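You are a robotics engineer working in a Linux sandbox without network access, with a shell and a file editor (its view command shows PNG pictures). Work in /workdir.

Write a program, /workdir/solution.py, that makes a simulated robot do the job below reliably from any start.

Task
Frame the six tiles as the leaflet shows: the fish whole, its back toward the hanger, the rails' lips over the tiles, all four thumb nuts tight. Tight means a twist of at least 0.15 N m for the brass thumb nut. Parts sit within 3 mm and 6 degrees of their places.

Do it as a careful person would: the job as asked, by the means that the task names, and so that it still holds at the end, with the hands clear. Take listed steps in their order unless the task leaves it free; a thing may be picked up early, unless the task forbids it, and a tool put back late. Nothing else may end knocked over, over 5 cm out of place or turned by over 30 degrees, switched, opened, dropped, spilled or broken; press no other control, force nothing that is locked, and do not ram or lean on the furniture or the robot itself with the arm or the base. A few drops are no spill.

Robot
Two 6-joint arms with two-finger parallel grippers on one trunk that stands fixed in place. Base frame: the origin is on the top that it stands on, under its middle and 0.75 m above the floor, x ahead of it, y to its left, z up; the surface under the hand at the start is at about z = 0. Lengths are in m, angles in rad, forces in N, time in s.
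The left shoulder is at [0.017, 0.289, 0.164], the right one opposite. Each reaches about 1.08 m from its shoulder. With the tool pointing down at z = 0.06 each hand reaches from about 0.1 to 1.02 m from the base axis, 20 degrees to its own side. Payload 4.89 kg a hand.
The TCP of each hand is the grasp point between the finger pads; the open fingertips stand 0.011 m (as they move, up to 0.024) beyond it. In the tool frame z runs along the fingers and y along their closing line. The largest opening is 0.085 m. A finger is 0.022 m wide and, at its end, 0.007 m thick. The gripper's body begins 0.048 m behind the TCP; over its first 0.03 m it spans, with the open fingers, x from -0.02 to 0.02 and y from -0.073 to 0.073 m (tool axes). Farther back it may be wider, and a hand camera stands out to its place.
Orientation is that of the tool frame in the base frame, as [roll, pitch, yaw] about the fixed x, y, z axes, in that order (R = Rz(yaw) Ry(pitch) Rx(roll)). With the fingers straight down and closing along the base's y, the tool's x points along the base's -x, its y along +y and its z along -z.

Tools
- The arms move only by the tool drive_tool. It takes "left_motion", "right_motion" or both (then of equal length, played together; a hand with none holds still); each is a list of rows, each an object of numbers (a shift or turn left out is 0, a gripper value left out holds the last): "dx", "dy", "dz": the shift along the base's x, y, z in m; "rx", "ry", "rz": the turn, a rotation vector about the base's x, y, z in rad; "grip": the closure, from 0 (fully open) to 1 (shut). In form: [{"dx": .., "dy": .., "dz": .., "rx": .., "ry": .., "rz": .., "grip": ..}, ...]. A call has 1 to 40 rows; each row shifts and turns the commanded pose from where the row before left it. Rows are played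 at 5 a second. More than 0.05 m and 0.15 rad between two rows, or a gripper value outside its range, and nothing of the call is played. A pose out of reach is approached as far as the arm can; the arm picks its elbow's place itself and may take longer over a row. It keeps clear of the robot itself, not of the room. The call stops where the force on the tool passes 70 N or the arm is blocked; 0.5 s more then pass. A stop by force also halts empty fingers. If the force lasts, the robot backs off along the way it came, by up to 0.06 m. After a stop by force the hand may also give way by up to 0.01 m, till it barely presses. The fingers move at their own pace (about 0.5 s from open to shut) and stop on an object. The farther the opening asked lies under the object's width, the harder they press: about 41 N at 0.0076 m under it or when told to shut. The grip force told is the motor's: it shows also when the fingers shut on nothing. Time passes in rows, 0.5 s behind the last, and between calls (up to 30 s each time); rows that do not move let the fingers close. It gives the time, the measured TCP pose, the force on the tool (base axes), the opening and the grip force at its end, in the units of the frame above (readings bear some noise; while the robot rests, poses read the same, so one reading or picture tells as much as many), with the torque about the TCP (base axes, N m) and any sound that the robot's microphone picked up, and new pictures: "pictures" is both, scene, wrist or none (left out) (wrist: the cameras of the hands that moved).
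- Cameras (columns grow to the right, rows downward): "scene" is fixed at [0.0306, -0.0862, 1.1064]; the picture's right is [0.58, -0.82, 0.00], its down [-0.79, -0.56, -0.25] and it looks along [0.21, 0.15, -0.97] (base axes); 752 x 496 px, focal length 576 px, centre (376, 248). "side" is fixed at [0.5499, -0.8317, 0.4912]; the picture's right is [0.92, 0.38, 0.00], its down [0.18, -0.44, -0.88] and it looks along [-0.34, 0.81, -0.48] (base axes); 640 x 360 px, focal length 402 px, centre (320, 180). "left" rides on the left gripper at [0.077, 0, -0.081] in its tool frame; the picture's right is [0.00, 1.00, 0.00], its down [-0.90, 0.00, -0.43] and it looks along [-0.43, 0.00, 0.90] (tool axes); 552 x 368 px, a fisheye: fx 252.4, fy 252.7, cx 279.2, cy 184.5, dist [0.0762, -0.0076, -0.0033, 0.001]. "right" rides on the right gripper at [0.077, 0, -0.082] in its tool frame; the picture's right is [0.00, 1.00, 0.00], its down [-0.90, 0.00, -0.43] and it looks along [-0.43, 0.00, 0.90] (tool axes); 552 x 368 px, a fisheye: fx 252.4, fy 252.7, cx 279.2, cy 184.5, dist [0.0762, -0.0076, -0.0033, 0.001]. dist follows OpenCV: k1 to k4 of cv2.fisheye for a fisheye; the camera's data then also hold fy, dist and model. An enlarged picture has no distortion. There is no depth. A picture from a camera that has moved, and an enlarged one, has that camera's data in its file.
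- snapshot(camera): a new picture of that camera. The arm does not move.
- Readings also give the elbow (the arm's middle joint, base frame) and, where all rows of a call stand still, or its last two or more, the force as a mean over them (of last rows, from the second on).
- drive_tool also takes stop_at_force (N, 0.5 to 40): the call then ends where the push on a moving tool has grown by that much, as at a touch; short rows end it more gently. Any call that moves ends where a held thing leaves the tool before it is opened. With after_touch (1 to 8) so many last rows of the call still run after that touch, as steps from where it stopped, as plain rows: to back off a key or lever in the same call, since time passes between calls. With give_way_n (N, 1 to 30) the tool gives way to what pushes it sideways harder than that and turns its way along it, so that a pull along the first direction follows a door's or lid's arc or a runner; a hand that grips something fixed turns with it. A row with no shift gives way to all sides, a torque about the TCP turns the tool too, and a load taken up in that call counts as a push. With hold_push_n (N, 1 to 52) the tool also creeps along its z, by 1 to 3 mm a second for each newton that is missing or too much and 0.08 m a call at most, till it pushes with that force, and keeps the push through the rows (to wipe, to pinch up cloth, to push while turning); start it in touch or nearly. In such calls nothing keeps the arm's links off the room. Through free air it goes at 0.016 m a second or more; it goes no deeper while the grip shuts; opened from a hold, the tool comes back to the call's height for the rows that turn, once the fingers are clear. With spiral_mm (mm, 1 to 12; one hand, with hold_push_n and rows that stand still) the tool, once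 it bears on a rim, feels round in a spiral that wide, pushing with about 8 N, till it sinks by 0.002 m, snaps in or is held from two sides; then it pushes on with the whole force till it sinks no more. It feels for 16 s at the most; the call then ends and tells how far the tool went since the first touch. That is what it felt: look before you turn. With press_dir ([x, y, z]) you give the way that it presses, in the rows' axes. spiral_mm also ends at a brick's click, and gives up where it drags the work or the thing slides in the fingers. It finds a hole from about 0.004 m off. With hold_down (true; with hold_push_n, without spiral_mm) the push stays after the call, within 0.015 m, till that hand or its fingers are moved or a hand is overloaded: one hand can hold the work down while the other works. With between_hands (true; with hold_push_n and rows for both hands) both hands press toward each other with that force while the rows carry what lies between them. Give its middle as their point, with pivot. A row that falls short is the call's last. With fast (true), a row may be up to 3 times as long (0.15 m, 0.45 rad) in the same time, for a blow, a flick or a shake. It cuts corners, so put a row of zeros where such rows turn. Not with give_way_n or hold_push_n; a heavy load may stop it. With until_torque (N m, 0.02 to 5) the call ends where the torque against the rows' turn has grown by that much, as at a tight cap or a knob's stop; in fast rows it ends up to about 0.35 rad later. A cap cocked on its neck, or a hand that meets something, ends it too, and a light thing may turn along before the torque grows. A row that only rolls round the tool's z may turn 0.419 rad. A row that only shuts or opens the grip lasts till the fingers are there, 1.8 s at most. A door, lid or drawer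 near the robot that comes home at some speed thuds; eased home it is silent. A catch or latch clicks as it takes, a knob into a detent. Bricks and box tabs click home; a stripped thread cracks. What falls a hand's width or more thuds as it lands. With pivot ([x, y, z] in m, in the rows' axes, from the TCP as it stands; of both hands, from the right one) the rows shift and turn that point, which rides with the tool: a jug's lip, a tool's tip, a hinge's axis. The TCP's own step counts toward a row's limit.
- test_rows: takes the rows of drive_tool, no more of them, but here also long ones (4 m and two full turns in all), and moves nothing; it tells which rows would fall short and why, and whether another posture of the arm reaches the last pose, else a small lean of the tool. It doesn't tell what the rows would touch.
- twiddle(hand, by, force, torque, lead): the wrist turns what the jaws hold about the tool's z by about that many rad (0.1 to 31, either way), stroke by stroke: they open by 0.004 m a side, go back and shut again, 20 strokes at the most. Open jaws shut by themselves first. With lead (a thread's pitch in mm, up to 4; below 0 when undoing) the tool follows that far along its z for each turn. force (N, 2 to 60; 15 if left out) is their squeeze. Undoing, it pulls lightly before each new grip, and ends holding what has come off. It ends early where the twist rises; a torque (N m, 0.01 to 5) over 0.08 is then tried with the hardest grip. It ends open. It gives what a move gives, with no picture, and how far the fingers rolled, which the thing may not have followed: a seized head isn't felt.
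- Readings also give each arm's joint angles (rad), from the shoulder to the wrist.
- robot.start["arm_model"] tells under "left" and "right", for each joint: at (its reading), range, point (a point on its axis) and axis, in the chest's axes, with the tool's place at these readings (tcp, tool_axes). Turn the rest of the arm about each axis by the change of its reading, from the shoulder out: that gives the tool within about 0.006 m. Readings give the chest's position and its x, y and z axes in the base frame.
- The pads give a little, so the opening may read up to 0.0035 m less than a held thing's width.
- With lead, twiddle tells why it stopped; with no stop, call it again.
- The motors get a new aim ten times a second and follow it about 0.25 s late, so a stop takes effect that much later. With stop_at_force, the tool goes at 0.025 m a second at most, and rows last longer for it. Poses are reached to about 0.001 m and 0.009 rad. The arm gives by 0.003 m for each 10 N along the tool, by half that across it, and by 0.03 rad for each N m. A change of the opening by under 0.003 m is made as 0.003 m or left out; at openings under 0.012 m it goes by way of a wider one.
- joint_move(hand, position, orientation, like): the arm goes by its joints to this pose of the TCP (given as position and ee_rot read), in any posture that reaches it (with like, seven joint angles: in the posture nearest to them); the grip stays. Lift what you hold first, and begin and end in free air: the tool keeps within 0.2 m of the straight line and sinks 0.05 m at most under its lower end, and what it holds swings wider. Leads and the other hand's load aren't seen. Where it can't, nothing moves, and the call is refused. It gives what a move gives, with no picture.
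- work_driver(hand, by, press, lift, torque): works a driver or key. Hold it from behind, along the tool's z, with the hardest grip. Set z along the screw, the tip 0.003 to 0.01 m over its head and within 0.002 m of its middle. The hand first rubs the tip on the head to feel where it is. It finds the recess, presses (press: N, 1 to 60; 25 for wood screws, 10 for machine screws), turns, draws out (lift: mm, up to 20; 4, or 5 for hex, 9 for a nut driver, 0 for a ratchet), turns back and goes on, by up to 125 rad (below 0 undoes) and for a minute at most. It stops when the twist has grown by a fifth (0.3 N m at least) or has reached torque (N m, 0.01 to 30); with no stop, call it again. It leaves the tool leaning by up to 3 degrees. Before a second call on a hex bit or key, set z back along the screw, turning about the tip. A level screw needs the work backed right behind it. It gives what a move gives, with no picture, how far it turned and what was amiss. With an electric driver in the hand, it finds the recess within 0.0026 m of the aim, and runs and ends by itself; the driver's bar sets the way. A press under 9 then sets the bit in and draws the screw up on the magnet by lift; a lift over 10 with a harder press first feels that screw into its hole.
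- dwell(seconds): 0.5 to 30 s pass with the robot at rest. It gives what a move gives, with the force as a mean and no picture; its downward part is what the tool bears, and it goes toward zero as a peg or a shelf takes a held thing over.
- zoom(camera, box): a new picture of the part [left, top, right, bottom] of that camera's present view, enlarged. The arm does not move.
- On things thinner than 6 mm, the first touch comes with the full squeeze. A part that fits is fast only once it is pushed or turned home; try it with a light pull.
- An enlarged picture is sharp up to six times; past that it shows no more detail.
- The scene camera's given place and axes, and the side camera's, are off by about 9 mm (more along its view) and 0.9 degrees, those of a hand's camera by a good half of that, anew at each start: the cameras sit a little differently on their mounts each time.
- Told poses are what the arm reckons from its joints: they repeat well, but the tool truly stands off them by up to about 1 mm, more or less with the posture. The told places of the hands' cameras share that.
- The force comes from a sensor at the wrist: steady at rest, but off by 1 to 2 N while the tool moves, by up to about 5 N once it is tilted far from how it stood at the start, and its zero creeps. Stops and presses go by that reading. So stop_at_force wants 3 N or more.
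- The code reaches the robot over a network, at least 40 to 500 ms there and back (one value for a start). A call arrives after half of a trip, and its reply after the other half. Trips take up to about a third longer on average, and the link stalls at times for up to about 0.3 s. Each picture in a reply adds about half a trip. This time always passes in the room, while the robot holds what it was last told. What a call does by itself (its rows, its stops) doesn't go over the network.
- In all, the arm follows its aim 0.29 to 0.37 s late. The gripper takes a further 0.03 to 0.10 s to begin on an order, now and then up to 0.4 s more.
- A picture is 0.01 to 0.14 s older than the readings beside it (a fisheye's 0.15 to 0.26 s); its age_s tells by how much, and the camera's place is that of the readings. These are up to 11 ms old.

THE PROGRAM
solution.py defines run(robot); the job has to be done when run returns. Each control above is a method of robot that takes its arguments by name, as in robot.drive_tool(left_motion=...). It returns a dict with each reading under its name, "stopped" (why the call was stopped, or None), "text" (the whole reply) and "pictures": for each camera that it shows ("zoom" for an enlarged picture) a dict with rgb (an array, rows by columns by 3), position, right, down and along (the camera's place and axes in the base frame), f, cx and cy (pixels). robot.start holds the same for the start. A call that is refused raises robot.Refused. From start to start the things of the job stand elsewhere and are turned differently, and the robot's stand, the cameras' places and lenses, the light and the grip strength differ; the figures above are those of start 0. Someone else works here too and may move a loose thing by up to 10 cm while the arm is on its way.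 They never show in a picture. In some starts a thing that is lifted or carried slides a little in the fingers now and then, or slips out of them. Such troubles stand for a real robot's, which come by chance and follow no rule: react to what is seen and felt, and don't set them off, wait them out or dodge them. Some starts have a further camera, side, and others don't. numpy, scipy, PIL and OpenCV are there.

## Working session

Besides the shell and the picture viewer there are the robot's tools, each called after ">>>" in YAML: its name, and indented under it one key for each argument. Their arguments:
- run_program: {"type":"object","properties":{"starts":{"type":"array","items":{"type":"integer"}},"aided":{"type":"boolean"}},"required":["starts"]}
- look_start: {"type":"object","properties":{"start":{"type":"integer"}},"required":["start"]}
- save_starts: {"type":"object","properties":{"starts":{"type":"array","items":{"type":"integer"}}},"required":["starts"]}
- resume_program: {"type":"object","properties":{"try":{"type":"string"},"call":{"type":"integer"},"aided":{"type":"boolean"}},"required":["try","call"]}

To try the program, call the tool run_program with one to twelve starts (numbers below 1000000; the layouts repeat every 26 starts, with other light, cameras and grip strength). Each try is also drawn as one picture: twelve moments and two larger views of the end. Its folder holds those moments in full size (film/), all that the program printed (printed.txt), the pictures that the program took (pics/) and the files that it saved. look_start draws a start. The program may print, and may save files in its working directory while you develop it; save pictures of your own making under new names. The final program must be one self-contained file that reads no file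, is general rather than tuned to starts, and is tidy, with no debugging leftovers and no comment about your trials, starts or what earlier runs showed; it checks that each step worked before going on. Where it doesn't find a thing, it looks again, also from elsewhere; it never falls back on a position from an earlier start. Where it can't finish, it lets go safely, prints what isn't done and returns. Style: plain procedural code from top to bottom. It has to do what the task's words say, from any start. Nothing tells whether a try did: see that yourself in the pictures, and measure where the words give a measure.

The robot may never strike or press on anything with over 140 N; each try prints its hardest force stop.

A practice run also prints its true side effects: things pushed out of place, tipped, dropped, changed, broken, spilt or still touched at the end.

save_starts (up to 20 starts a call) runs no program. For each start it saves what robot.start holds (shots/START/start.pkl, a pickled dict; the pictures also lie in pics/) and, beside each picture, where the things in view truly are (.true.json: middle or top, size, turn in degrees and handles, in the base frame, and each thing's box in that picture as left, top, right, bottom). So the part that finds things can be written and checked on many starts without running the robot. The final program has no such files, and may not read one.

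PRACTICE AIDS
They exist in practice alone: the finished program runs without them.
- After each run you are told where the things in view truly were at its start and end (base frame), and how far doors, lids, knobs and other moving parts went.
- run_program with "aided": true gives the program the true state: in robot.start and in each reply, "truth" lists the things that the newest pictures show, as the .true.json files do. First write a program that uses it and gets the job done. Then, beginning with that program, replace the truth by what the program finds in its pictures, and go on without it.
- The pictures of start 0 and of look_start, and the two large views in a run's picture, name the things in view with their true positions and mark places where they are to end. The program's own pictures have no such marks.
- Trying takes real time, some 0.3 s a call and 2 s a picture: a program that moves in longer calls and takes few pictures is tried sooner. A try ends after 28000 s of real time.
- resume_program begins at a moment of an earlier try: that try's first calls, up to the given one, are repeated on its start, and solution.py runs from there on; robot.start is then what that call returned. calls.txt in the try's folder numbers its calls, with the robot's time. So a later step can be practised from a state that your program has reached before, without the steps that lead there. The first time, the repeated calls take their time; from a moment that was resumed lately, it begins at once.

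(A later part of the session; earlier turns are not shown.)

>>> run_program:
  starts: [49,50,51,52,53,54,55,56,57,58,59,60]

```text
start 49: the program ran to its end; ended at 1414 s after 776 calls; force stops 0; side effects: none; picture: runs/042_start49/film.png
truly, at the start (base frame, m): picture backboard middle [0.185, 0.038, 0.019], turned -65.0 degrees; blue picture tile middle [0.462, 0.224, 0.005], turned -134.0 degrees; pink picture tile middle [0.272, 0.233, 0.005], turned -10.0 degrees; yellow picture tile middle [0.159, 0.353, 0.005], turned -10.0 degrees; green picture tile middle [0.331, 0.334, 0.005], turned -124.0 degrees; purple picture tile middle [0.573, 0.264, 0.005], turned 99.0 degrees; orange picture tile middle [0.186, 0.251, 0.005], turned -108.0 degrees; short frame rail middle [0.308, -0.237, 0.008], turned -79.0 degrees; long frame rail middle [0.406, 0.089, 0.008], turned -128.0 degrees; short frame rail middle [0.237, -0.425, 0.008], turned 22.0 degrees; long frame rail middle [0.444, -0.17, 0.008], turned -109.0 degrees; brass thumb nut middle [0.259, -0.12, 0.007], turned 119.0 degrees; brass thumb nut middle [0.425, -0.349, 0.007], turned 1.0 degrees; brass thumb nut middle [0.355, -0.09, 0.007], turned -171.0 degrees; brass thumb nut middle [0.126, -0.226, 0.007], turned -91.0 degrees; unfired bud vase middle [0.58, -0.46, 0.038], turned -90.0 degrees
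truly, at the end (base frame, m): picture backboard middle [0.226, 0.024, 0.019], turned -62.0 degrees; blue picture tile middle [0.215, 0.076, 0.019], turned -62.0 degrees; pink picture tile middle [0.238, 0.031, 0.019], turned -62.0 degrees; yellow picture tile middle [0.263, -0.014, 0.019], turned -62.0 degrees; green picture tile middle [0.17, 0.052, 0.019], turned -62.0 degrees; purple picture tile middle [0.194, 0.007, 0.019], turned -62.0 degrees; orange picture tile middle [0.217, -0.037, 0.019], turned -62.0 degrees; short frame rail middle [0.256, -0.057, 0.022], turned 28.0 degrees; long frame rail middle [0.269, 0.048, 0.021], turned 118.0 degrees; short frame rail middle [0.176, 0.095, 0.022], turned -152.0 degrees; long frame rail middle [0.163, -0.009, 0.021], turned -62.0 degrees; brass thumb nut middle [0.202, -0.087, 0.036], turned 73.0 degrees; brass thumb nut middle [0.12, 0.067, 0.036], turned 81.0 degrees; brass thumb nut middle [0.311, -0.029, 0.036], turned 140.0 degrees; brass thumb nut middle [0.23, 0.125, 0.036], turned -113.0 degrees; steel spindle middle [0.233, 0.689, 0.041], turned 90.0 degrees
The frame is finished.

start 50: the program ran to its end; ended at 1309 s after 784 calls; force stops 0; side effects: none; picture: runs/042_start50/film.png
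truly, at the start (base frame, m): picture backboard middle [0.239, 0.061, 0.019], turned 160.0 degrees; blue picture tile middle [0.215, 0.528, 0.005], turned -154.0 degrees; pink picture tile middle [0.243, 0.431, 0.005], turned 82.0 degrees; yellow picture tile middle [0.41, 0.308, 0.005], turned -21.0 degrees; green picture tile middle [0.333, 0.27, 0.005], turned -105.0 degrees; purple picture tile middle [0.228, 0.304, 0.005], turned 139.0 degrees; orange picture tile middle [0.327, 0.493, 0.005], turned -157.0 degrees; short frame rail middle [0.293, -0.08, 0.008], turned 1.0 degrees; long frame rail middle [0.443, -0.064, 0.008], turned -90.0 degrees; short frame rail middle [0.368, -0.296, 0.008], turned 83.0 degrees; long frame rail middle [0.187, -0.282, 0.008], turned -87.0 degrees; brass thumb nut middle [0.236, -0.372, 0.007], turned -100.0 degrees; brass thumb nut middle [0.296, -0.135, 0.007], turned 87.0 degrees; brass thumb nut middle [0.316, -0.214, 0.007], turned -9.0 degrees; brass thumb nut middle [0.375, -0.171, 0.007], turned 176.0 degrees; tile picture leaflet middle [0.585, 0.045, 0.133], turned -86.0 degrees
truly, at the end (base frame, m): picture backboard middle [0.236, 0.063, 0.019], turned 159.0 degrees; blue picture tile middle [0.28, 0.031, 0.019], turned 159.0 degrees; pink picture tile middle [0.231, 0.049, 0.019], turned 159.0 degrees; yellow picture tile middle [0.183, 0.066, 0.019], turned 160.0 degrees; green picture tile middle [0.297, 0.079, 0.019], turned 160.0 degrees; purple picture tile middle [0.249, 0.097, 0.019], turned 160.0 degrees; orange picture tile middle [0.201, 0.115, 0.019], turned 160.0 degrees; short frame rail middle [0.32, 0.042, 0.022], turned 69.0 degrees; long frame rail middle [0.219, 0.017, 0.021], turned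 -21.0 degrees; short frame rail middle [0.16, 0.103, 0.022], turned -110.0 degrees; long frame rail middle [0.261, 0.129, 0.021], turned 159.0 degrees; brass thumb nut middle [0.137, 0.046, 0.036], turned -133.0 degrees; brass thumb nut middle [0.3, -0.015, 0.036], turned 42.0 degrees; brass thumb nut middle [0.18, 0.162, 0.036], turned -32.0 degrees; brass thumb nut middle [0.343, 0.1, 0.036], turned 140.0 degrees; plaster mould leaflet middle [0.409, -0.82, 0.133], turned -90.0 degrees
The frame is finished.

start 51: the program ran to its end; ended at 2149 s after 842 calls; force stops 0; side effects: none; picture: runs/042_start51/film.png
truly, at the start (base frame, m): picture backboard middle [0.233, 0.049, 0.019], turned 162.0 degrees; blue picture tile middle [0.064, 0.115, 0.005], turned 45.0 degrees; pink picture tile middle [0.347, 0.499, 0.005], turned 13.0 degrees; yellow picture tile middle [0.34, 0.216, 0.005], turned -71.0 degrees; green picture tile middle [0.547, 0.328, 0.005], turned -33.0 degrees; purple picture tile middle [0.244, 0.347, 0.005], turned -50.0 degrees; orange picture tile middle [0.461, 0.371, 0.005], turned -22.0 degrees; short frame rail middle [0.378, -0.098, 0.008], turned 0.0 degrees; long frame rail middle [0.439, 0.159, 0.008], turned -94.0 degrees; short frame rail middle [0.127, -0.223, 0.008], turned 73.0 degrees; long frame rail middle [0.32, -0.148, 0.008], turned -179.0 degrees; brass thumb nut middle [0.341, -0.318, 0.007], turned 47.0 degrees; brass thumb nut middle [0.42, -0.303, 0.007], turned 63.0 degrees; brass thumb nut middle [0.28, -0.225, 0.007], turned 113.0 degrees; brass thumb nut middle [0.348, -0.247, 0.007], turned 53.0 degrees; tile picture leaflet middle [0.6, 0.008, 0.133], turned -86.0 degrees
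truly, at the end (base frame, m): picture backboard middle [0.227, 0.046, 0.019], turned 162.0 degrees; blue picture tile middle [0.27, 0.016, 0.019], turned 161.0 degrees; pink picture tile middle [0.222, 0.031, 0.019], turned 162.0 degrees; yellow picture tile middle [0.174, 0.047, 0.019], turned 163.0 degrees; green picture tile middle [0.287, 0.064, 0.019], turned 162.0 degrees; purple picture tile middle [0.238, 0.08, 0.019], turned 162.0 degrees; orange picture tile middle [0.19, 0.096, 0.019], turned 162.0 degrees; short frame rail middle [0.149, 0.082, 0.022], turned -108.0 degrees; long frame rail middle [0.25, 0.113, 0.021], turned 161.0 degrees; short frame rail middle [0.312, 0.028, 0.022], turned 72.0 degrees; long frame rail middle [0.211, -0.001, 0.021], turned -18.0 degrees; brass thumb nut middle [0.167, 0.142, 0.036], turned 69.0 degrees; brass thumb nut middle [0.128, 0.025, 0.036], turned 68.0 degrees; brass thumb nut middle [0.294, -0.03, 0.036], turned 73.0 degrees; brass thumb nut middle [0.333, 0.087, 0.036], turned 117.0 degrees; plaster mould leaflet middle [0.409, -0.82, 0.133], turned -90.0 degrees
The frame is finished.

start 52: the program ran to its end; ended at 1210 s after 647 calls; force stops 0; side effects: none; picture: runs/042_start52/film.png
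truly, at the start (base frame, m): picture backboard middle [0.309, -0.123, 0.019], turned 92.0 degrees; blue picture tile middle [0.491, 0.342, 0.005], turned 95.0 degrees; pink picture tile middle [0.076, 0.071, 0.005], turned -81.0 degrees; yellow picture tile middle [0.086, 0.283, 0.005], turned -94.0 degrees; green picture tile middle [0.29, 0.096, 0.005], turned 52.0 degrees; purple picture tile middle [0.375, 0.312, 0.005], turned -148.0 degrees; orange picture tile middle [0.29, 0.395, 0.005], turned -176.0 degrees; short frame rail middle [0.177, -0.136, 0.008], turned -101.0 degrees; long frame rail middle [0.435, 0.101, 0.008], turned 134.0 degrees; short frame rail middle [0.321, -0.343, 0.008], turned -85.0 degrees; long frame rail middle [0.443, -0.276, 0.008], turned 81.0 degrees; brass thumb nut middle [0.375, -0.269, 0.007], turned -59.0 degrees; brass thumb nut middle [0.176, -0.339, 0.007], turned -29.0 degrees; brass thumb nut middle [0.184, -0.418, 0.007], turned 29.0 degrees; brass thumb nut middle [0.345, -0.444, 0.007], turned -2.0 degrees; tile picture leaflet middle [0.628, 0.006, 0.133], turned -90.0 degrees
truly, at the end (base frame, m): picture backboard middle [0.307, -0.12, 0.019], turned 92.0 degrees; blue picture tile middle [0.295, -0.171, 0.019], turned 92.0 degrees; pink picture tile middle [0.293, -0.121, 0.019], turned 92.0 degrees; yellow picture tile middle [0.29, -0.069, 0.019], turned 93.0 degrees; green picture tile middle [0.345, -0.169, 0.019], turned 92.0 degrees; purple picture tile middle [0.343, -0.119, 0.019], turned 92.0 degrees; orange picture tile middle [0.341, -0.068, 0.019], turned 92.0 degrees; short frame rail middle [0.314, -0.034, 0.022], turned -178.0 degrees; long frame rail middle [0.258, -0.122, 0.021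], turned -88.0 degrees; short frame rail middle [0.321, -0.205, 0.022], turned 2.0 degrees; long frame rail middle [0.378, -0.118, 0.021], turned 92.0 degrees; brass thumb nut middle [0.383, -0.204, 0.036], turned -24.0 degrees; brass thumb nut middle [0.253, -0.035, 0.036], turned -39.0 degrees; brass thumb nut middle [0.376, -0.03, 0.036], turned 42.0 degrees; brass thumb nut middle [0.26, -0.209, 0.036], turned -30.0 degrees; steel spindle middle [0.233, 0.639, 0.041], turned 90.0 degrees
The frame is finished.

start 53: the program ran to its end; ended at 1602 s after 762 calls; force stops 0; side effects: none; picture: runs/042_start53/film.png
truly, at the start (base frame, m): picture backboard middle [0.301, 0.058, 0.019], turned -90.0 degrees; blue picture tile middle [0.279, 0.28, 0.005], turned 92.0 degrees; pink picture tile middle [0.277, 0.4, 0.005], turned 23.0 degrees; yellow picture tile middle [0.272, 0.508, 0.005], turned 177.0 degrees; green picture tile middle [0.162, 0.26, 0.005], turned -5.0 degrees; purple picture tile middle [0.301, 0.208, 0.005], turned 91.0 degrees; orange picture tile middle [0.366, 0.307, 0.005], turned -48.0 degrees; short frame rail middle [0.318, -0.113, 0.008], turned 162.0 degrees; long frame rail middle [0.459, 0.15, 0.008], turned -91.0 degrees; short frame rail middle [0.406, -0.268, 0.008], turned 107.0 degrees; long frame rail middle [0.433, -0.08, 0.008], turned 90.0 degrees; brass thumb nut middle [0.245, -0.209, 0.007], turned -4.0 degrees; brass thumb nut middle [0.13, -0.164, 0.007], turned 30.0 degrees; brass thumb nut middle [0.49, -0.002, 0.007], turned 49.0 degrees; brass thumb nut middle [0.185, -0.172, 0.007], turned 21.0 degrees; tile picture leaflet middle [0.628, 0.09, 0.133], turned -89.0 degrees
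truly, at the end (base frame, m): picture backboard middle [0.299, 0.056, 0.019], turned -91.0 degrees; blue picture tile middle [0.313, 0.106, 0.019], turned -91.0 degrees; pink picture tile middle [0.314, 0.055, 0.019], turned -91.0 degrees; yellow picture tile middle [0.313, 0.005, 0.019], turned -91.0 degrees; green picture tile middle [0.263, 0.107, 0.019], turned -91.0 degrees; purple picture tile middle [0.263, 0.056, 0.019], turned -91.0 degrees; orange picture tile middle [0.262, 0.005, 0.019], turned -91.0 degrees; short frame rail middle [0.288, 0.141, 0.022], turned 180.0 degrees; long frame rail middle [0.227, 0.056, 0.021], turned -91.0 degrees; short frame rail middle [0.286, -0.03, 0.022], turned -1.0 degrees; long frame rail middle [0.348, 0.055, 0.021], turned 89.0 degrees; brass thumb nut middle [0.227, 0.144, 0.036], turned -14.0 degrees; brass thumb nut middle [0.35, 0.142, 0.036], turned -111.0 degrees; brass thumb nut middle [0.348, -0.032, 0.036], turned 13.0 degrees; brass thumb nut middle [0.225, -0.031, 0.036], turned -13.0 degrees; plaster mould leaflet middle [0.409, -0.82, 0.133], turned -90.0 degrees
The frame is finished.

start 54: the program ran to its end; ended at 1126 s after 674 calls; force stops 0; side effects: none; picture: runs/042_start54/film.png
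truly, at the start (base frame, m): picture backboard middle [0.234, -0.012, 0.019], turned -178.0 degrees; blue picture tile middle [0.268, 0.237, 0.005], turned -103.0 degrees; pink picture tile middle [0.178, 0.163, 0.005], turned 42.0 degrees; yellow picture tile middle [0.1, 0.265, 0.005], turned -66.0 degrees; green picture tile middle [0.448, 0.271, 0.005], turned -13.0 degrees; purple picture tile middle [0.337, 0.163, 0.005], turned -85.0 degrees; orange picture tile middle [0.257, 0.327, 0.005], turned -172.0 degrees; short frame rail middle [0.075, -0.219, 0.008], turned 168.0 degrees; long frame rail middle [0.454, 0.048, 0.008], turned -67.0 degrees; short frame rail middle [0.375, -0.298, 0.008], turned 179.0 degrees; long frame rail middle [0.411, -0.194, 0.008], turned -17.0 degrees; brass thumb nut middle [0.288, -0.374, 0.007], turned -95.0 degrees; brass thumb nut middle [0.192, -0.167, 0.007], turned -110.0 degrees; brass thumb nut middle [0.374, -0.1, 0.007], turned -146.0 degrees; brass thumb nut middle [0.373, -0.422, 0.007], turned 84.0 degrees; tile picture leaflet middle [0.619, -0.03, 0.133], turned -90.0 degrees
truly, at the end (base frame, m): picture backboard middle [0.273, -0.023, 0.019], turned -171.0 degrees; blue picture tile middle [0.327, -0.03, 0.019], turned -171.0 degrees; pink picture tile middle [0.276, -0.038, 0.019], turned -170.0 degrees; yellow picture tile middle [0.226, -0.047, 0.019], turned -171.0 degrees; green picture tile middle [0.318, 0.021, 0.019], turned -170.0 degrees; purple picture tile middle [0.267, 0.012, 0.019], turned -171.0 degrees; orange picture tile middle [0.217, 0.004, 0.019], turned -171.0 degrees; short frame rail middle [0.187, -0.027, 0.022], turned -81.0 degrees; long frame rail middle [0.262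, 0.047, 0.021], turned -171.0 degrees; short frame rail middle [0.356, 0.001, 0.022], turned 99.0 degrees; long frame rail middle [0.281, -0.072, 0.021], turned 9.0 degrees; brass thumb nut middle [0.175, 0.035, 0.036], turned -94.0 degrees; brass thumb nut middle [0.195, -0.087, 0.036], turned -142.0 degrees; brass thumb nut middle [0.367, -0.059, 0.036], turned -152.0 degrees; brass thumb nut middle [0.348, 0.063, 0.036], turned 74.0 degrees; steel spindle middle [0.233, 0.639, 0.041], turned 90.0 degrees
The frame is finished.

start 55: the program ran to its end; ended at 1324 s after 709 calls; force stops 0; side effects: none; picture: runs/042_start55/film.png
truly, at the start (base frame, m): picture backboard middle [0.23, 0.011, 0.019], turned -148.0 degrees; blue picture tile middle [0.318, 0.308, 0.005], turned -101.0 degrees; pink picture tile middle [0.354, 0.414, 0.005], turned 175.0 degrees; yellow picture tile middle [0.268, 0.388, 0.005], turned -98.0 degrees; green picture tile middle [0.502, 0.33, 0.005], turned -158.0 degrees; purple picture tile middle [0.286, 0.182, 0.005], turned -80.0 degrees; orange picture tile middle [0.146, 0.275, 0.005], turned 134.0 degrees; short frame rail middle [0.4, -0.192, 0.008], turned 98.0 degrees; long frame rail middle [0.417, 0.158, 0.008], turned -90.0 degrees; short frame rail middle [0.162, -0.196, 0.008], turned 167.0 degrees; long frame rail middle [0.464, -0.059, 0.008], turned -83.0 degrees; brass thumb nut middle [0.412, -0.426, 0.007], turned -92.0 degrees; brass thumb nut middle [0.212, -0.306, 0.007], turned 52.0 degrees; brass thumb nut middle [0.521, -0.249, 0.007], turned -146.0 degrees; brass thumb nut middle [0.404, -0.323, 0.007], turned 40.0 degrees; tile picture leaflet middle [0.617, 0.013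, 0.133], turned -93.0 degrees
truly, at the end (base frame, m): picture backboard middle [0.227, 0.008, 0.019], turned -148.0 degrees; blue picture tile middle [0.278, 0.022, 0.019], turned -148.0 degrees; pink picture tile middle [0.235, -0.004, 0.019], turned -148.0 degrees; yellow picture tile middle [0.19, -0.032, 0.019], turned -148.0 degrees; green picture tile middle [0.251, 0.065, 0.019], turned -148.0 degrees; purple picture tile middle [0.208, 0.038, 0.019], turned -148.0 degrees; orange picture tile middle [0.165, 0.012, 0.019], turned -148.0 degrees; short frame rail middle [0.294, 0.062, 0.022], turned 122.0 degrees; long frame rail middle [0.253, -0.034, 0.021], turned 32.0 degrees; short frame rail middle [0.149, -0.028, 0.022], turned -58.0 degrees; long frame rail middle [0.19, 0.068, 0.021], turned -148.0 degrees; brass thumb nut middle [0.115, 0.023, 0.036], turned -95.0 degrees; brass thumb nut middle [0.18, -0.082, 0.036], turned -1.0 degrees; brass thumb nut middle [0.263, 0.115, 0.036], turned -177.0 degrees; brass thumb nut middle [0.328, 0.01, 0.036], turned 58.0 degrees; plaster mould leaflet middle [0.409, -0.87, 0.133], turned -90.0 degrees
The frame is finished.

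start 56: the program ran to its end; ended at 1554 s after 947 calls; force stops 0; side effects: none; picture: runs/042_start56/film.png
truly, at the start (base frame, m): picture backboard middle [0.266, 0.02, 0.019], turned -90.0 degrees; blue picture tile middle [0.019, 0.213, 0.005], turned 136.0 degrees; pink picture tile middle [0.089, 0.054, 0.005], turned -165.0 degrees; yellow picture tile middle [0.329, 0.255, 0.005], turned 156.0 degrees; green picture tile middle [0.249, 0.434, 0.005], turned 44.0 degrees; purple picture tile middle [0.19, 0.269, 0.005], turned 58.0 degrees; orange picture tile middle [0.464, 0.299, 0.005], turned -150.0 degrees; short frame rail middle [-0.015, -0.192, 0.008], turned -64.0 degrees; long frame rail middle [0.291, 0.161, 0.008], turned 177.0 degrees; short frame rail middle [0.119, -0.129, 0.008], turned 0.0 degrees; long frame rail middle [0.413, -0.045, 0.008], turned 108.0 degrees; brass thumb nut middle [0.133, -0.03, 0.007], turned 109.0 degrees; brass thumb nut middle [0.196, -0.384, 0.007], turned -162.0 degrees; brass thumb nut middle [0.27, -0.352, 0.007], turned -158.0 degrees; brass thumb nut middle [0.311, -0.245, 0.007], turned 63.0 degrees; tile picture leaflet middle [0.576, -0.002, 0.133], turned -89.0 degrees
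truly, at the end (base frame, m): picture backboard middle [0.269, 0.021, 0.019], turned -90.0 degrees; blue picture tile middle [0.284, 0.072, 0.019], turned -90.0 degrees; pink picture tile middle [0.284, 0.021, 0.019], turned -90.0 degrees; yellow picture tile middle [0.284, -0.03, 0.019], turned -90.0 degrees; green picture tile middle [0.233, 0.073, 0.019], turned -90.0 degrees; purple picture tile middle [0.233, 0.021, 0.019], turned -90.0 degrees; orange picture tile middle [0.233, -0.031, 0.019], turned -90.0 degrees; short frame rail middle [0.258, 0.106, 0.022], turned 180.0 degrees; long frame rail middle [0.318, 0.021, 0.021], turned 90.0 degrees; short frame rail middle [0.258, -0.065, 0.022], turned 0.0 degrees; long frame rail middle [0.199, 0.02, 0.021], turned -90.0 degrees; brass thumb nut middle [0.196, -0.066, 0.036], turned 57.0 degrees; brass thumb nut middle [0.197, 0.108, 0.036], turned -114.0 degrees; brass thumb nut middle [0.32, 0.108, 0.036], turned 172.0 degrees; brass thumb nut middle [0.319, -0.067, 0.036], turned 110.0 degrees; plaster mould leaflet middle [0.359, -0.87, 0.133], turned -90.0 degrees
The frame is finished.

start 57: the program ran to its end; ended at 1216 s after 661 calls; force stops 0; side effects: none; picture: runs/042_start57/film.png
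truly, at the start (base frame, m): picture backboard middle [0.294, -0.039, 0.019], turned -83.0 degrees; blue picture tile middle [0.445, 0.045, 0.005], turned 172.0 degrees; pink picture tile middle [0.179, 0.125, 0.005], turned -108.0 degrees; yellow picture tile middle [0.094, 0.174, 0.005], turned 36.0 degrees; green picture tile middle [0.381, 0.298, 0.005], turned -49.0 degrees; purple picture tile middle [0.221, 0.256, 0.005], turned -100.0 degrees; orange picture tile middle [0.222, 0.342, 0.005], turned 53.0 degrees; short frame rail middle [0.336, -0.209, 0.008], turned -1.0 degrees; long frame rail middle [0.463, 0.317, 0.008], turned -90.0 degrees; short frame rail middle [0.172, -0.233, 0.008], turned -171.0 degrees; long frame rail middle [0.408, -0.397, 0.008], turned 163.0 degrees; brass thumb nut middle [0.146, -0.086, 0.007], turned 96.0 degrees; brass thumb nut middle [0.191, -0.376, 0.007], turned -119.0 degrees; brass thumb nut middle [0.079, -0.023, 0.007], turned 130.0 degrees; brass thumb nut middle [0.425, -0.305, 0.007], turned 32.0 degrees; tile picture leaflet middle [0.622, -0.094, 0.133], turned -89.0 degrees
truly, at the end (base frame, m): picture backboard middle [0.294, -0.04, 0.019], turned -83.0 degrees; blue picture tile middle [0.302, 0.013, 0.019], turned -83.0 degrees; pink picture tile middle [0.308, -0.038, 0.019], turned -83.0 degrees; yellow picture tile middle [0.314, -0.088, 0.019], turned -83.0 degrees; green picture tile middle [0.252, 0.007, 0.019], turned -83.0 degrees; purple picture tile middle [0.258, -0.044, 0.019], turned -83.0 degrees; orange picture tile middle [0.263, -0.094, 0.019], turned -83.0 degrees; short frame rail middle [0.293, -0.126, 0.022], turned 7.0 degrees; long frame rail middle [0.223, -0.049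, 0.021], turned -83.0 degrees; short frame rail middle [0.273, 0.044, 0.022], turned -173.0 degrees; long frame rail middle [0.343, -0.033, 0.021], turned 97.0 degrees; brass thumb nut middle [0.232, -0.135, 0.036], turned 72.0 degrees; brass thumb nut middle [0.211, 0.038, 0.036], turned -79.0 degrees; brass thumb nut middle [0.333, 0.053, 0.036], turned 131.0 degrees; brass thumb nut middle [0.355, -0.12, 0.036], turned 3.0 degrees; steel spindle middle [0.233, 0.639, 0.041], turned 90.0 degrees
The frame is finished.

start 58: the program ran to its end; ended at 1062 s after 614 calls; force stops 0; side effects: none; picture: runs/042_start58/film.png
truly, at the start (base frame, m): picture backboard middle [0.315, 0.028, 0.019], turned -96.0 degrees; blue picture tile middle [0.202, 0.2, 0.005], turned -31.0 degrees; pink picture tile middle [0.119, 0.008, 0.005], turned -133.0 degrees; yellow picture tile middle [0.278, 0.287, 0.005], turned -11.0 degrees; green picture tile middle [0.332, 0.391, 0.005], turned -47.0 degrees; purple picture tile middle [0.424, -0.144, 0.005], turned 151.0 degrees; orange picture tile middle [0.135, -0.113, 0.005], turned 57.0 degrees; short frame rail middle [0.263, -0.464, 0.008], turned -83.0 degrees; long frame rail middle [0.47, 0.263, 0.008], turned 18.0 degrees; short frame rail middle [0.204, -0.294, 0.008], turned -9.0 degrees; long frame rail middle [0.443, -0.43, 0.008], turned -97.0 degrees; brass thumb nut middle [0.317, -0.483, 0.007], turned -7.0 degrees; brass thumb nut middle [0.543, -0.29, 0.007], turned -90.0 degrees; brass thumb nut middle [0.375, -0.337, 0.007], turned 131.0 degrees; brass thumb nut middle [0.166, -0.215, 0.007], turned -123.0 degrees; unfired bud vase middle [0.58, -0.51, 0.038], turned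 -90.0 degrees
truly, at the end (base frame, m): picture backboard middle [0.314, 0.026, 0.019], turned -96.0 degrees; blue picture tile middle [0.334, 0.077, 0.019], turned -96.0 degrees; pink picture tile middle [0.328, 0.025, 0.019], turned -96.0 degrees; yellow picture tile middle [0.323, -0.025, 0.019], turned -96.0 degrees; green picture tile middle [0.283, 0.08, 0.019], turned -96.0 degrees; purple picture tile middle [0.277, 0.03, 0.019], turned -96.0 degrees; orange picture tile middle [0.273, -0.02, 0.019], turned -96.0 degrees; short frame rail middle [0.313, 0.112, 0.022], turned 174.0 degrees; long frame rail middle [0.363, 0.021, 0.021], turned 84.0 degrees; short frame rail middle [0.294, -0.058, 0.022], turned -6.0 degrees; long frame rail middle [0.243, 0.033, 0.021], turned -96.0 degrees; brass thumb nut middle [0.373, 0.108, 0.036], turned -20.0 degrees; brass thumb nut middle [0.233, -0.053, 0.036], turned -125.0 degrees; brass thumb nut middle [0.355, -0.066, 0.036], turned 116.0 degrees; brass thumb nut middle [0.251, 0.121, 0.036], turned -142.0 degrees; steel spindle middle [0.233, 0.639, 0.041], turned 90.0 degrees
The frame is finished.

start 59: the program ran to its end; ended at 1476 s after 837 calls; force stops 0; side effects: none; picture: runs/042_start59/film.png
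truly, at the start (base frame, m): picture backboard middle [0.189, -0.015, 0.019], turned -149.0 degrees; blue picture tile middle [0.397, 0.032, 0.005], turned -95.0 degrees; pink picture tile middle [0.118, 0.156, 0.005], turned 11.0 degrees; yellow picture tile middle [0.288, 0.26, 0.005], turned -137.0 degrees; green picture tile middle [0.126, 0.257, 0.005], turned 178.0 degrees; purple picture tile middle [0.348, 0.364, 0.005], turned 80.0 degrees; orange picture tile middle [0.049, 0.284, 0.005], turned 75.0 degrees; short frame rail middle [0.442, -0.427, 0.008], turned 99.0 degrees; long frame rail middle [0.357, 0.186, 0.008], turned -91.0 degrees; short frame rail middle [0.221, -0.373, 0.008], turned 14.0 degrees; long frame rail middle [0.383, -0.224, 0.008], turned 93.0 degrees; brass thumb nut middle [-0.01, -0.248, 0.007], turned 62.0 degrees; brass thumb nut middle [0.094, -0.189, 0.007], turned 22.0 degrees; brass thumb nut middle [0.236, -0.218, 0.007], turned -31.0 degrees; brass thumb nut middle [0.138, -0.276, 0.007], turned 119.0 degrees; tile picture leaflet middle [0.556, -0.031, 0.133], turned -93.0 degrees
truly, at the end (base frame, m): picture backboard middle [0.227, -0.016, 0.019], turned -147.0 degrees; blue picture tile middle [0.278, 0.0, 0.019], turned -148.0 degrees; pink picture tile middle [0.235, -0.027, 0.019], turned -147.0 degrees; yellow picture tile middle [0.192, -0.055, 0.019], turned -147.0 degrees; green picture tile middle [0.25, 0.043, 0.019], turned -147.0 degrees; purple picture tile middle [0.208, 0.015, 0.019], turned -147.0 degrees; orange picture tile middle [0.165, -0.013, 0.019], turned -147.0 degrees; short frame rail middle [0.293, 0.04, 0.022], turned 123.0 degrees; long frame rail middle [0.189, 0.044, 0.021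], turned -147.0 degrees; short frame rail middle [0.149, -0.053, 0.022], turned -57.0 degrees; long frame rail middle [0.254, -0.057, 0.021], turned 33.0 degrees; brass thumb nut middle [0.115, -0.002, 0.036], turned 59.0 degrees; brass thumb nut middle [0.328, -0.012, 0.036], turned 1.0 degrees; brass thumb nut middle [0.181, -0.106, 0.036], turned -79.0 degrees; brass thumb nut middle [0.261, 0.092, 0.036], turned 66.0 degrees; small turntable leaflet middle [0.379, 0.86, 0.133], turned -90.0 degrees
The frame is finished.

start 60: the program ran to its end; ended at 1347 s after 773 calls; force stops 0; side effects: none; picture: runs/042_start60/film.png
truly, at the start (base frame, m): picture backboard middle [0.197, -0.162, 0.019], turned -145.0 degrees; blue picture tile middle [0.432, 0.23, 0.005], turned -6.0 degrees; pink picture tile middle [0.205, 0.043, 0.005], turned 97.0 degrees; yellow picture tile middle [0.142, 0.263, 0.005], turned -113.0 degrees; green picture tile middle [0.301, 0.3, 0.005], turned 82.0 degrees; purple picture tile middle [0.365, 0.032, 0.005], turned -20.0 degrees; orange picture tile middle [0.281, 0.043, 0.005], turned -143.0 degrees; short frame rail middle [0.485, -0.226, 0.008], turned -82.0 degrees; long frame rail middle [0.456, 0.001, 0.008], turned 85.0 degrees; short frame rail middle [0.33, -0.424, 0.008], turned 4.0 degrees; long frame rail middle [0.433, -0.28, 0.008], turned 90.0 degrees; brass thumb nut middle [0.506, -0.472, 0.007], turned -18.0 degrees; brass thumb nut middle [0.226, -0.39, 0.007], turned -106.0 degrees; brass thumb nut middle [0.366, -0.141, 0.007], turned -66.0 degrees; brass thumb nut middle [0.364, -0.265, 0.007], turned 106.0 degrees; tile picture leaflet middle [0.625, -0.134, 0.133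], turned -90.0 degrees
truly, at the end (base frame, m): picture backboard middle [0.193, -0.164, 0.019], turned -145.0 degrees; blue picture tile middle [0.243, -0.147, 0.019], turned -145.0 degrees; pink picture tile middle [0.201, -0.176, 0.019], turned -145.0 degrees; yellow picture tile middle [0.159, -0.205, 0.019], turned -145.0 degrees; green picture tile middle [0.214, -0.105, 0.019], turned -145.0 degrees; purple picture tile middle [0.172, -0.134, 0.019], turned -145.0 degrees; orange picture tile middle [0.131, -0.163, 0.019], turned -145.0 degrees; short frame rail middle [0.117, -0.204, 0.022], turned -55.0 degrees; long frame rail middle [0.22, -0.204, 0.021], turned 35.0 degrees; short frame rail middle [0.257, -0.107, 0.022], turned 124.0 degrees; long frame rail middle [0.153, -0.105, 0.021], turned -145.0 degrees; brass thumb nut middle [0.08, -0.154, 0.036], turned -46.0 degrees; brass thumb nut middle [0.151, -0.255, 0.036], turned -169.0 degrees; brass thumb nut middle [0.294, -0.156, 0.036], turned -116.0 degrees; brass thumb nut middle [0.223, -0.055, 0.036], turned 73.0 degrees; small turntable leaflet middle [0.428, 0.76, 0.133], turned -90.0 degrees
The frame is finished.
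```

```bash
cd /workdir; ls runs/042_start51 | grep -v state_; for s in 49 50 51 52 53 54 55 56 57 58 59 60; do echo == $s; grep -E "STOP|MISLAID|DROPPED|examine|towed|shove|drag|caught|not tight|doubtful|handed|SOUND" runs/042_start$s/log.txt | cut -c1-170; done
```

```text
D.pkl
calls.txt
film
film.png
log.txt
pics
printed.txt
solution.py
== 49
 219 towed [31.4, 29.3, 0.0, 0.0, 0.0, 2.8]
 330 MISLAID [229.7, 330.3, 0.0, 0.0, 0.0, -55.4] False
 417 STOP stopped in row 2 (left hand): the held thing left the tool; the commanded pose is now the measured one
 417 DROPPED tile [0.572, 0.264, 0.084, 0.159, 0.002, 0.002]
 417 MISLAID [572.5, 263.5, 84.4, 0.1, 0.1, 9.1] True
 437 examine tile purple [574.6, 258.6, 5.0, 0.0, 0.0, 103.7] [575.1, 258.5, -0.8, 1.2, 2.1, 103.5] 0.772
 583 STOP stopped in row 4 (right hand): the held thing left the tool; the commanded pose is now the measured one
 583 DROPPED short rail [0.296, -0.199, 0.085, 2.158, -0.002, -0.006]
 583 MISLAID [296.3, -198.7, 84.6, -0.1, -0.4, 123.6] True
 607 examine short rail None [292.4, -222.7, 7.5, 0.0, 0.0, -71.6] [290.1, -223.2, -0.5, -0.3, 0.1, -71.6] 0.748
 625 board doubtful 0.689 0.673
 637 board doubtful 0.693 0.706
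 692 STOP stopped in row 8 (left hand): the held thing left the tool; the commanded pose is now the measured one
 692 DROPPED short rail [0.214, -0.216, 0.085, -1.876, -0.0, 0.002]
 692 MISLAID [213.7, -215.7, 85.4, 0.1, -0.1, -107.5] True
 718 examine short rail None [215.9, -244.8, 7.5, 0.0, 0.0, 58.4] [217.7, -246.5, -0.5, -0.1, -0.1, 58.6] 0.73
 747 board doubtful 0.634 0.685
 797 STOP stopped in row 18 (left hand): the held thing left the tool; the commanded pose is now the measured one
 797 DROPPED long rail [0.163, -0.008, 0.085, -1.088, -0.0, 0.002]
 797 MISLAID [163.2, -8.3, 84.9, 0.1, -0.0, -62.3] True
 836 examine long rail None [152.3, -11.4, 16.9, -43.5, -68.7, 104.0] [160.3, -10.5, 14.2, -0.2, 0.2, -61.8] 0.673
1106 board doubtful 0.671 0.501
1275 board doubtful 0.539 0.344
1406 board doubtful 0.622 0.254
== 50
 498 board doubtful 0.65 0.697
 507 board doubtful 0.7 0.698
 586 MISLAID [441.0, -62.9, 0.0, 0.0, 0.0, -89.8] False
1110 board doubtful 0.664 0.682
1136 board doubtful 0.663 0.731
== 51
 450 STOP stopped in row 5 (left hand): the held thing left the tool; the commanded pose is now the measured one
 450 DROPPED tile [0.418, 0.329, 0.085, -0.88, 0.007, -0.002]
 450 MISLAID [418.5, 329.2, 85.0, 0.1, 0.4, -50.4] True
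 477 examine tile orange [430.6, 340.7, 5.0, 0.0, 0.0, -35.1] [430.8, 340.2, -0.7, 1.3, 1.2, 144.5] 0.523
 504 examine tile orange [430.6, 339.6, 5.0, 0.0, 0.0, -35.5] [430.8, 340.0, -0.8, -1.0, 0.1, -35.7] 0.558
 664 board doubtful 0.656 0.642
1018 board doubtful 0.625 0.494
1023 board doubtful 0.622 0.666
1032 MISLAID [332.5, 87.4, 29.0, 0.0, 0.0, 160.8] True
1064 examine nut None [377.2, 136.5, 7.0, 0.0, 0.0, -0.0] [376.8, 136.3, 0.2, -0.3, 1.3, -168.9] 0.783
1081 MISLAID [377.1, 136.4, 0.0, 0.0, 0.0, 110.7] True
1110 examine nut None [419.1, 74.7, 7.0, 0.0, 0.0, 0.0] [419.2, 74.7, -0.0, -0.4, 1.5, -167.4] 0.793
1389 board doubtful 0.694 0.697
1616 board doubtful 0.681 0.573
== 52
 605 board doubtful 0.687 0.799
 716 board doubtful 0.608 0.354
1079 board doubtful 0.683 0.388
== 53
 155 MISLAID [277.1, 400.0, 0.0, 0.0, 0.0, 22.8] True
 178 examine tile pink [184.3, 405.9, 5.0, 0.0, 0.0, 24.3] [183.8, 404.5, 8.0, 37.5, -175.8, -0.9] 0.921
 205 MISLAID [183.1, 408.5, 0.0, 0.0, 0.0, 23.9] True
 254 examine tile pink [261.8, 54.6, 11.2, -0.2, 20.6, -177.6] [264.1, 58.5, 14.5, -0.1, 176.9, -1.3] 0.39
 268 examine tile pink [317.8, 60.2, 11.6, -1.9, 15.7, -179.3] [314.1, 57.7, 5.6, -14.2, -3.7, -1.2] 0.418
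 294 examine tile pink [184.1, 405.9, 5.0, 0.0, 0.0, 23.6] [183.9, 404.9, 7.9, 37.6, -175.3, -0.9] 0.902
 512 board doubtful 0.694 0.793
 696 board doubtful 0.604 0.365
1174 board doubtful 0.59 0.385
1372 board doubtful 0.604 0.763
1394 board doubtful 0.568 0.688
1594 board doubtful 0.593 0.248
== 54
 149 board doubtful 0.383 0.905
 149 towed [-42.0, 1.5, 0.0, 0.0, 0.0, 0.0]
 168 board doubtful 0.439 0.989
 507 board doubtful 0.686 0.775
 686 board doubtful 0.627 0.617
 802 board doubtful 0.635 0.716
 980 board doubtful 0.603 0.557
== 55
 360 board doubtful 0.696 0.798
 364 board doubtful 0.675 0.769
 421 board doubtful 0.608 0.253
 523 board doubtful 0.648 0.697
 553 board doubtful 0.658 0.709
 566 board doubtful 0.647 0.676
 767 board doubtful 0.539 0.357
 941 board doubtful 0.679 0.678
1065 board doubtful 0.62 0.482
== 56
 455 board doubtful 0.698 0.375
 503 STOP stopped in row 18 (left hand): the held thing left the tool; the commanded pose is now the measured one
 503 DROPPED short rail [0.254, 0.105, 0.085, -3.144, -0.005, -0.004]
 503 MISLAID [254.5, 104.9, 84.9, 0.4, -0.3, 179.9] True
 545 examine short rail None [255.4, 94.0, 35.3, 1.4, -86.6, 157.7] [255.4, 102.5, 32.2, 0.3, 94.5, -153.0] 0.685
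 589 MISLAID [319.1, 239.8, 7.6, 0.0, 61.8, -168.9] True
 622 examine short rail None [319.2, 241.3, 7.5, 0.0, 0.0, 179.0] [319.4, 243.5, -0.2, 0.3, 0.6, 179.2] 0.845
 716 STOP stopped in row 6 (left hand): the held thing left the tool; the commanded pose is now the measured one
 716 DROPPED long rail [0.362, -0.03, 0.084, -0.575, -0.007, 0.01]
 716 MISLAID [361.8, -29.7, 84.4, 0.4, -0.5, -32.9] True
 758 examine long rail None [381.0, -35.6, 10.6, -71.1, 50.1, -59.1] [384.2, -33.2, 4.1, 13.6, 19.6, 109.9] 0.73
 834 STOP stopped in row 10 (left hand): the held thing left the tool; the commanded pose is now the measured one
 834 DROPPED long rail [0.302, 0.076, 0.085, -0.018, 0.005, 0.005]
 834 MISLAID [302.4, 76.3, 84.7, 0.3, 0.3, -1.0] True
 870 examine long rail None [316.7, 89.0, 37.2, -2.0, -15.3, 167.3] [316.8, 88.5, 29.3, 0.0, 0.1, 167.6] 0.686
 921 drag [-4.06, -0.0]
 974 STOP stopped in row 2 (left hand): the held thing left the tool; the commanded pose is now the measured one
 974 DROPPED nut [0.312, -0.246, 0.085, -1.395, -0.002, -0.004]
 974 MISLAID [311.9, -246.0, 84.6, -0.3, 0.0, -79.9] True
 996 examine nut None [320.9, -249.6, 7.0, 0.0, 0.0, -0.0] [321.0, -250.0, 0.1, -1.5, 0.4, 154.8] 0.916
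1012 board doubtful 0.633 0.781
1276 board doubtful 0.617 0.702
1390 board doubtful 0.589 0.643
== 57
 398 board doubtful 0.606 0.19
 436 board doubtful 0.652 0.333
 452 board doubtful 0.664 0.763
 737 board doubtful 0.53 0.635
 865 board doubtful 0.557 0.514
1085 board doubtful 0.69 0.315
== 58
 238 board doubtful 0.69 0.709
 388 board doubtful 0.686 0.768
 431 board doubtful 0.632 0.637
 440 board doubtful 0.622 0.228
 457 board doubtful 0.668 0.634
 638 board doubtful 0.659 0.725
 794 board doubtful 0.596 0.631
 911 board doubtful 0.621 0.626
 938 board doubtful 0.605 0.342
1055 board doubtful 0.578 0.392
== 59
 146 towed [-34.4, 21.5, 0.0, 0.0, 0.0, 1.0]
 158 MISLAID [117.3, 155.8, 0.0, 0.0, 0.0, 11.4] True
 182 examine tile pink [37.4, 179.5, 5.0, 0.0, 0.0, 16.9] [37.7, 179.4, -0.2, -0.2, -0.1, -163.2] 0.603
 467 STOP stopped in row 2 (right hand): the held thing left the tool; the commanded pose is now the measured one
 467 DROPPED short rail [0.442, -0.426, 0.086, 1.725, -0.005, 0.002]
 467 MISLAID [441.8, -426.5, 85.6, 0.3, -0.1, 98.8] True
 491 examine short rail None [398.6, -434.7, 7.5, 0.0, 0.0, -84.4] [396.7, -434.1, 15.2, -120.5, -133.0, 0.8] 0.794
 543 handed over True [0.4, -2.5, -3.0] [0.37, 0.1, -0.04]
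 646 board doubtful 0.628 0.705
 675 STOP stopped in row 2 (left hand): the held thing left the tool; the commanded pose is now the measured one
 675 DROPPED long rail [0.356, 0.186, 0.085, -1.59, 0.004, 0.002]
 675 MISLAID [355.9, 186.5, 84.8, 0.3, 0.1, -91.1] True
 700 examine long rail None [396.5, 183.2, 7.5, 0.0, 0.0, 85.6] [399.5, 183.6, 15.1, -121.7, 131.1, -1.5] 0.86
 754 handed over True [-1.4, 1.8, 0.3] [-0.09, -0.19, 0.11]
 819 board doubtful 0.7 0.773
 987 board doubtful 0.653 0.79
 991 board doubtful 0.566 0.737
1099 board doubtful 0.698 0.828
== 60
 468 board doubtful 0.61 0.246
 510 board doubtful 0.653 0.59
 528 board doubtful 0.683 0.324
 608 board doubtful 0.602 0.412
 754 board doubtful 0.646 0.728
 919 not tight [0.2, 0.12, 0.14, 0.09, 0.06, 0.03, 0.0, 0.11, 0.19, 0.13, 0.12, 0.14, 0.17, 0.14, 0.11, 0.08, 0.05, -0.01, 0.06, 0.16, 0.16, 0.12, 0.1, 0.15, 0.14, 0.14, 
1013 board doubtful 0.644 0.686
1331 board doubtful 0.668 0.719
```

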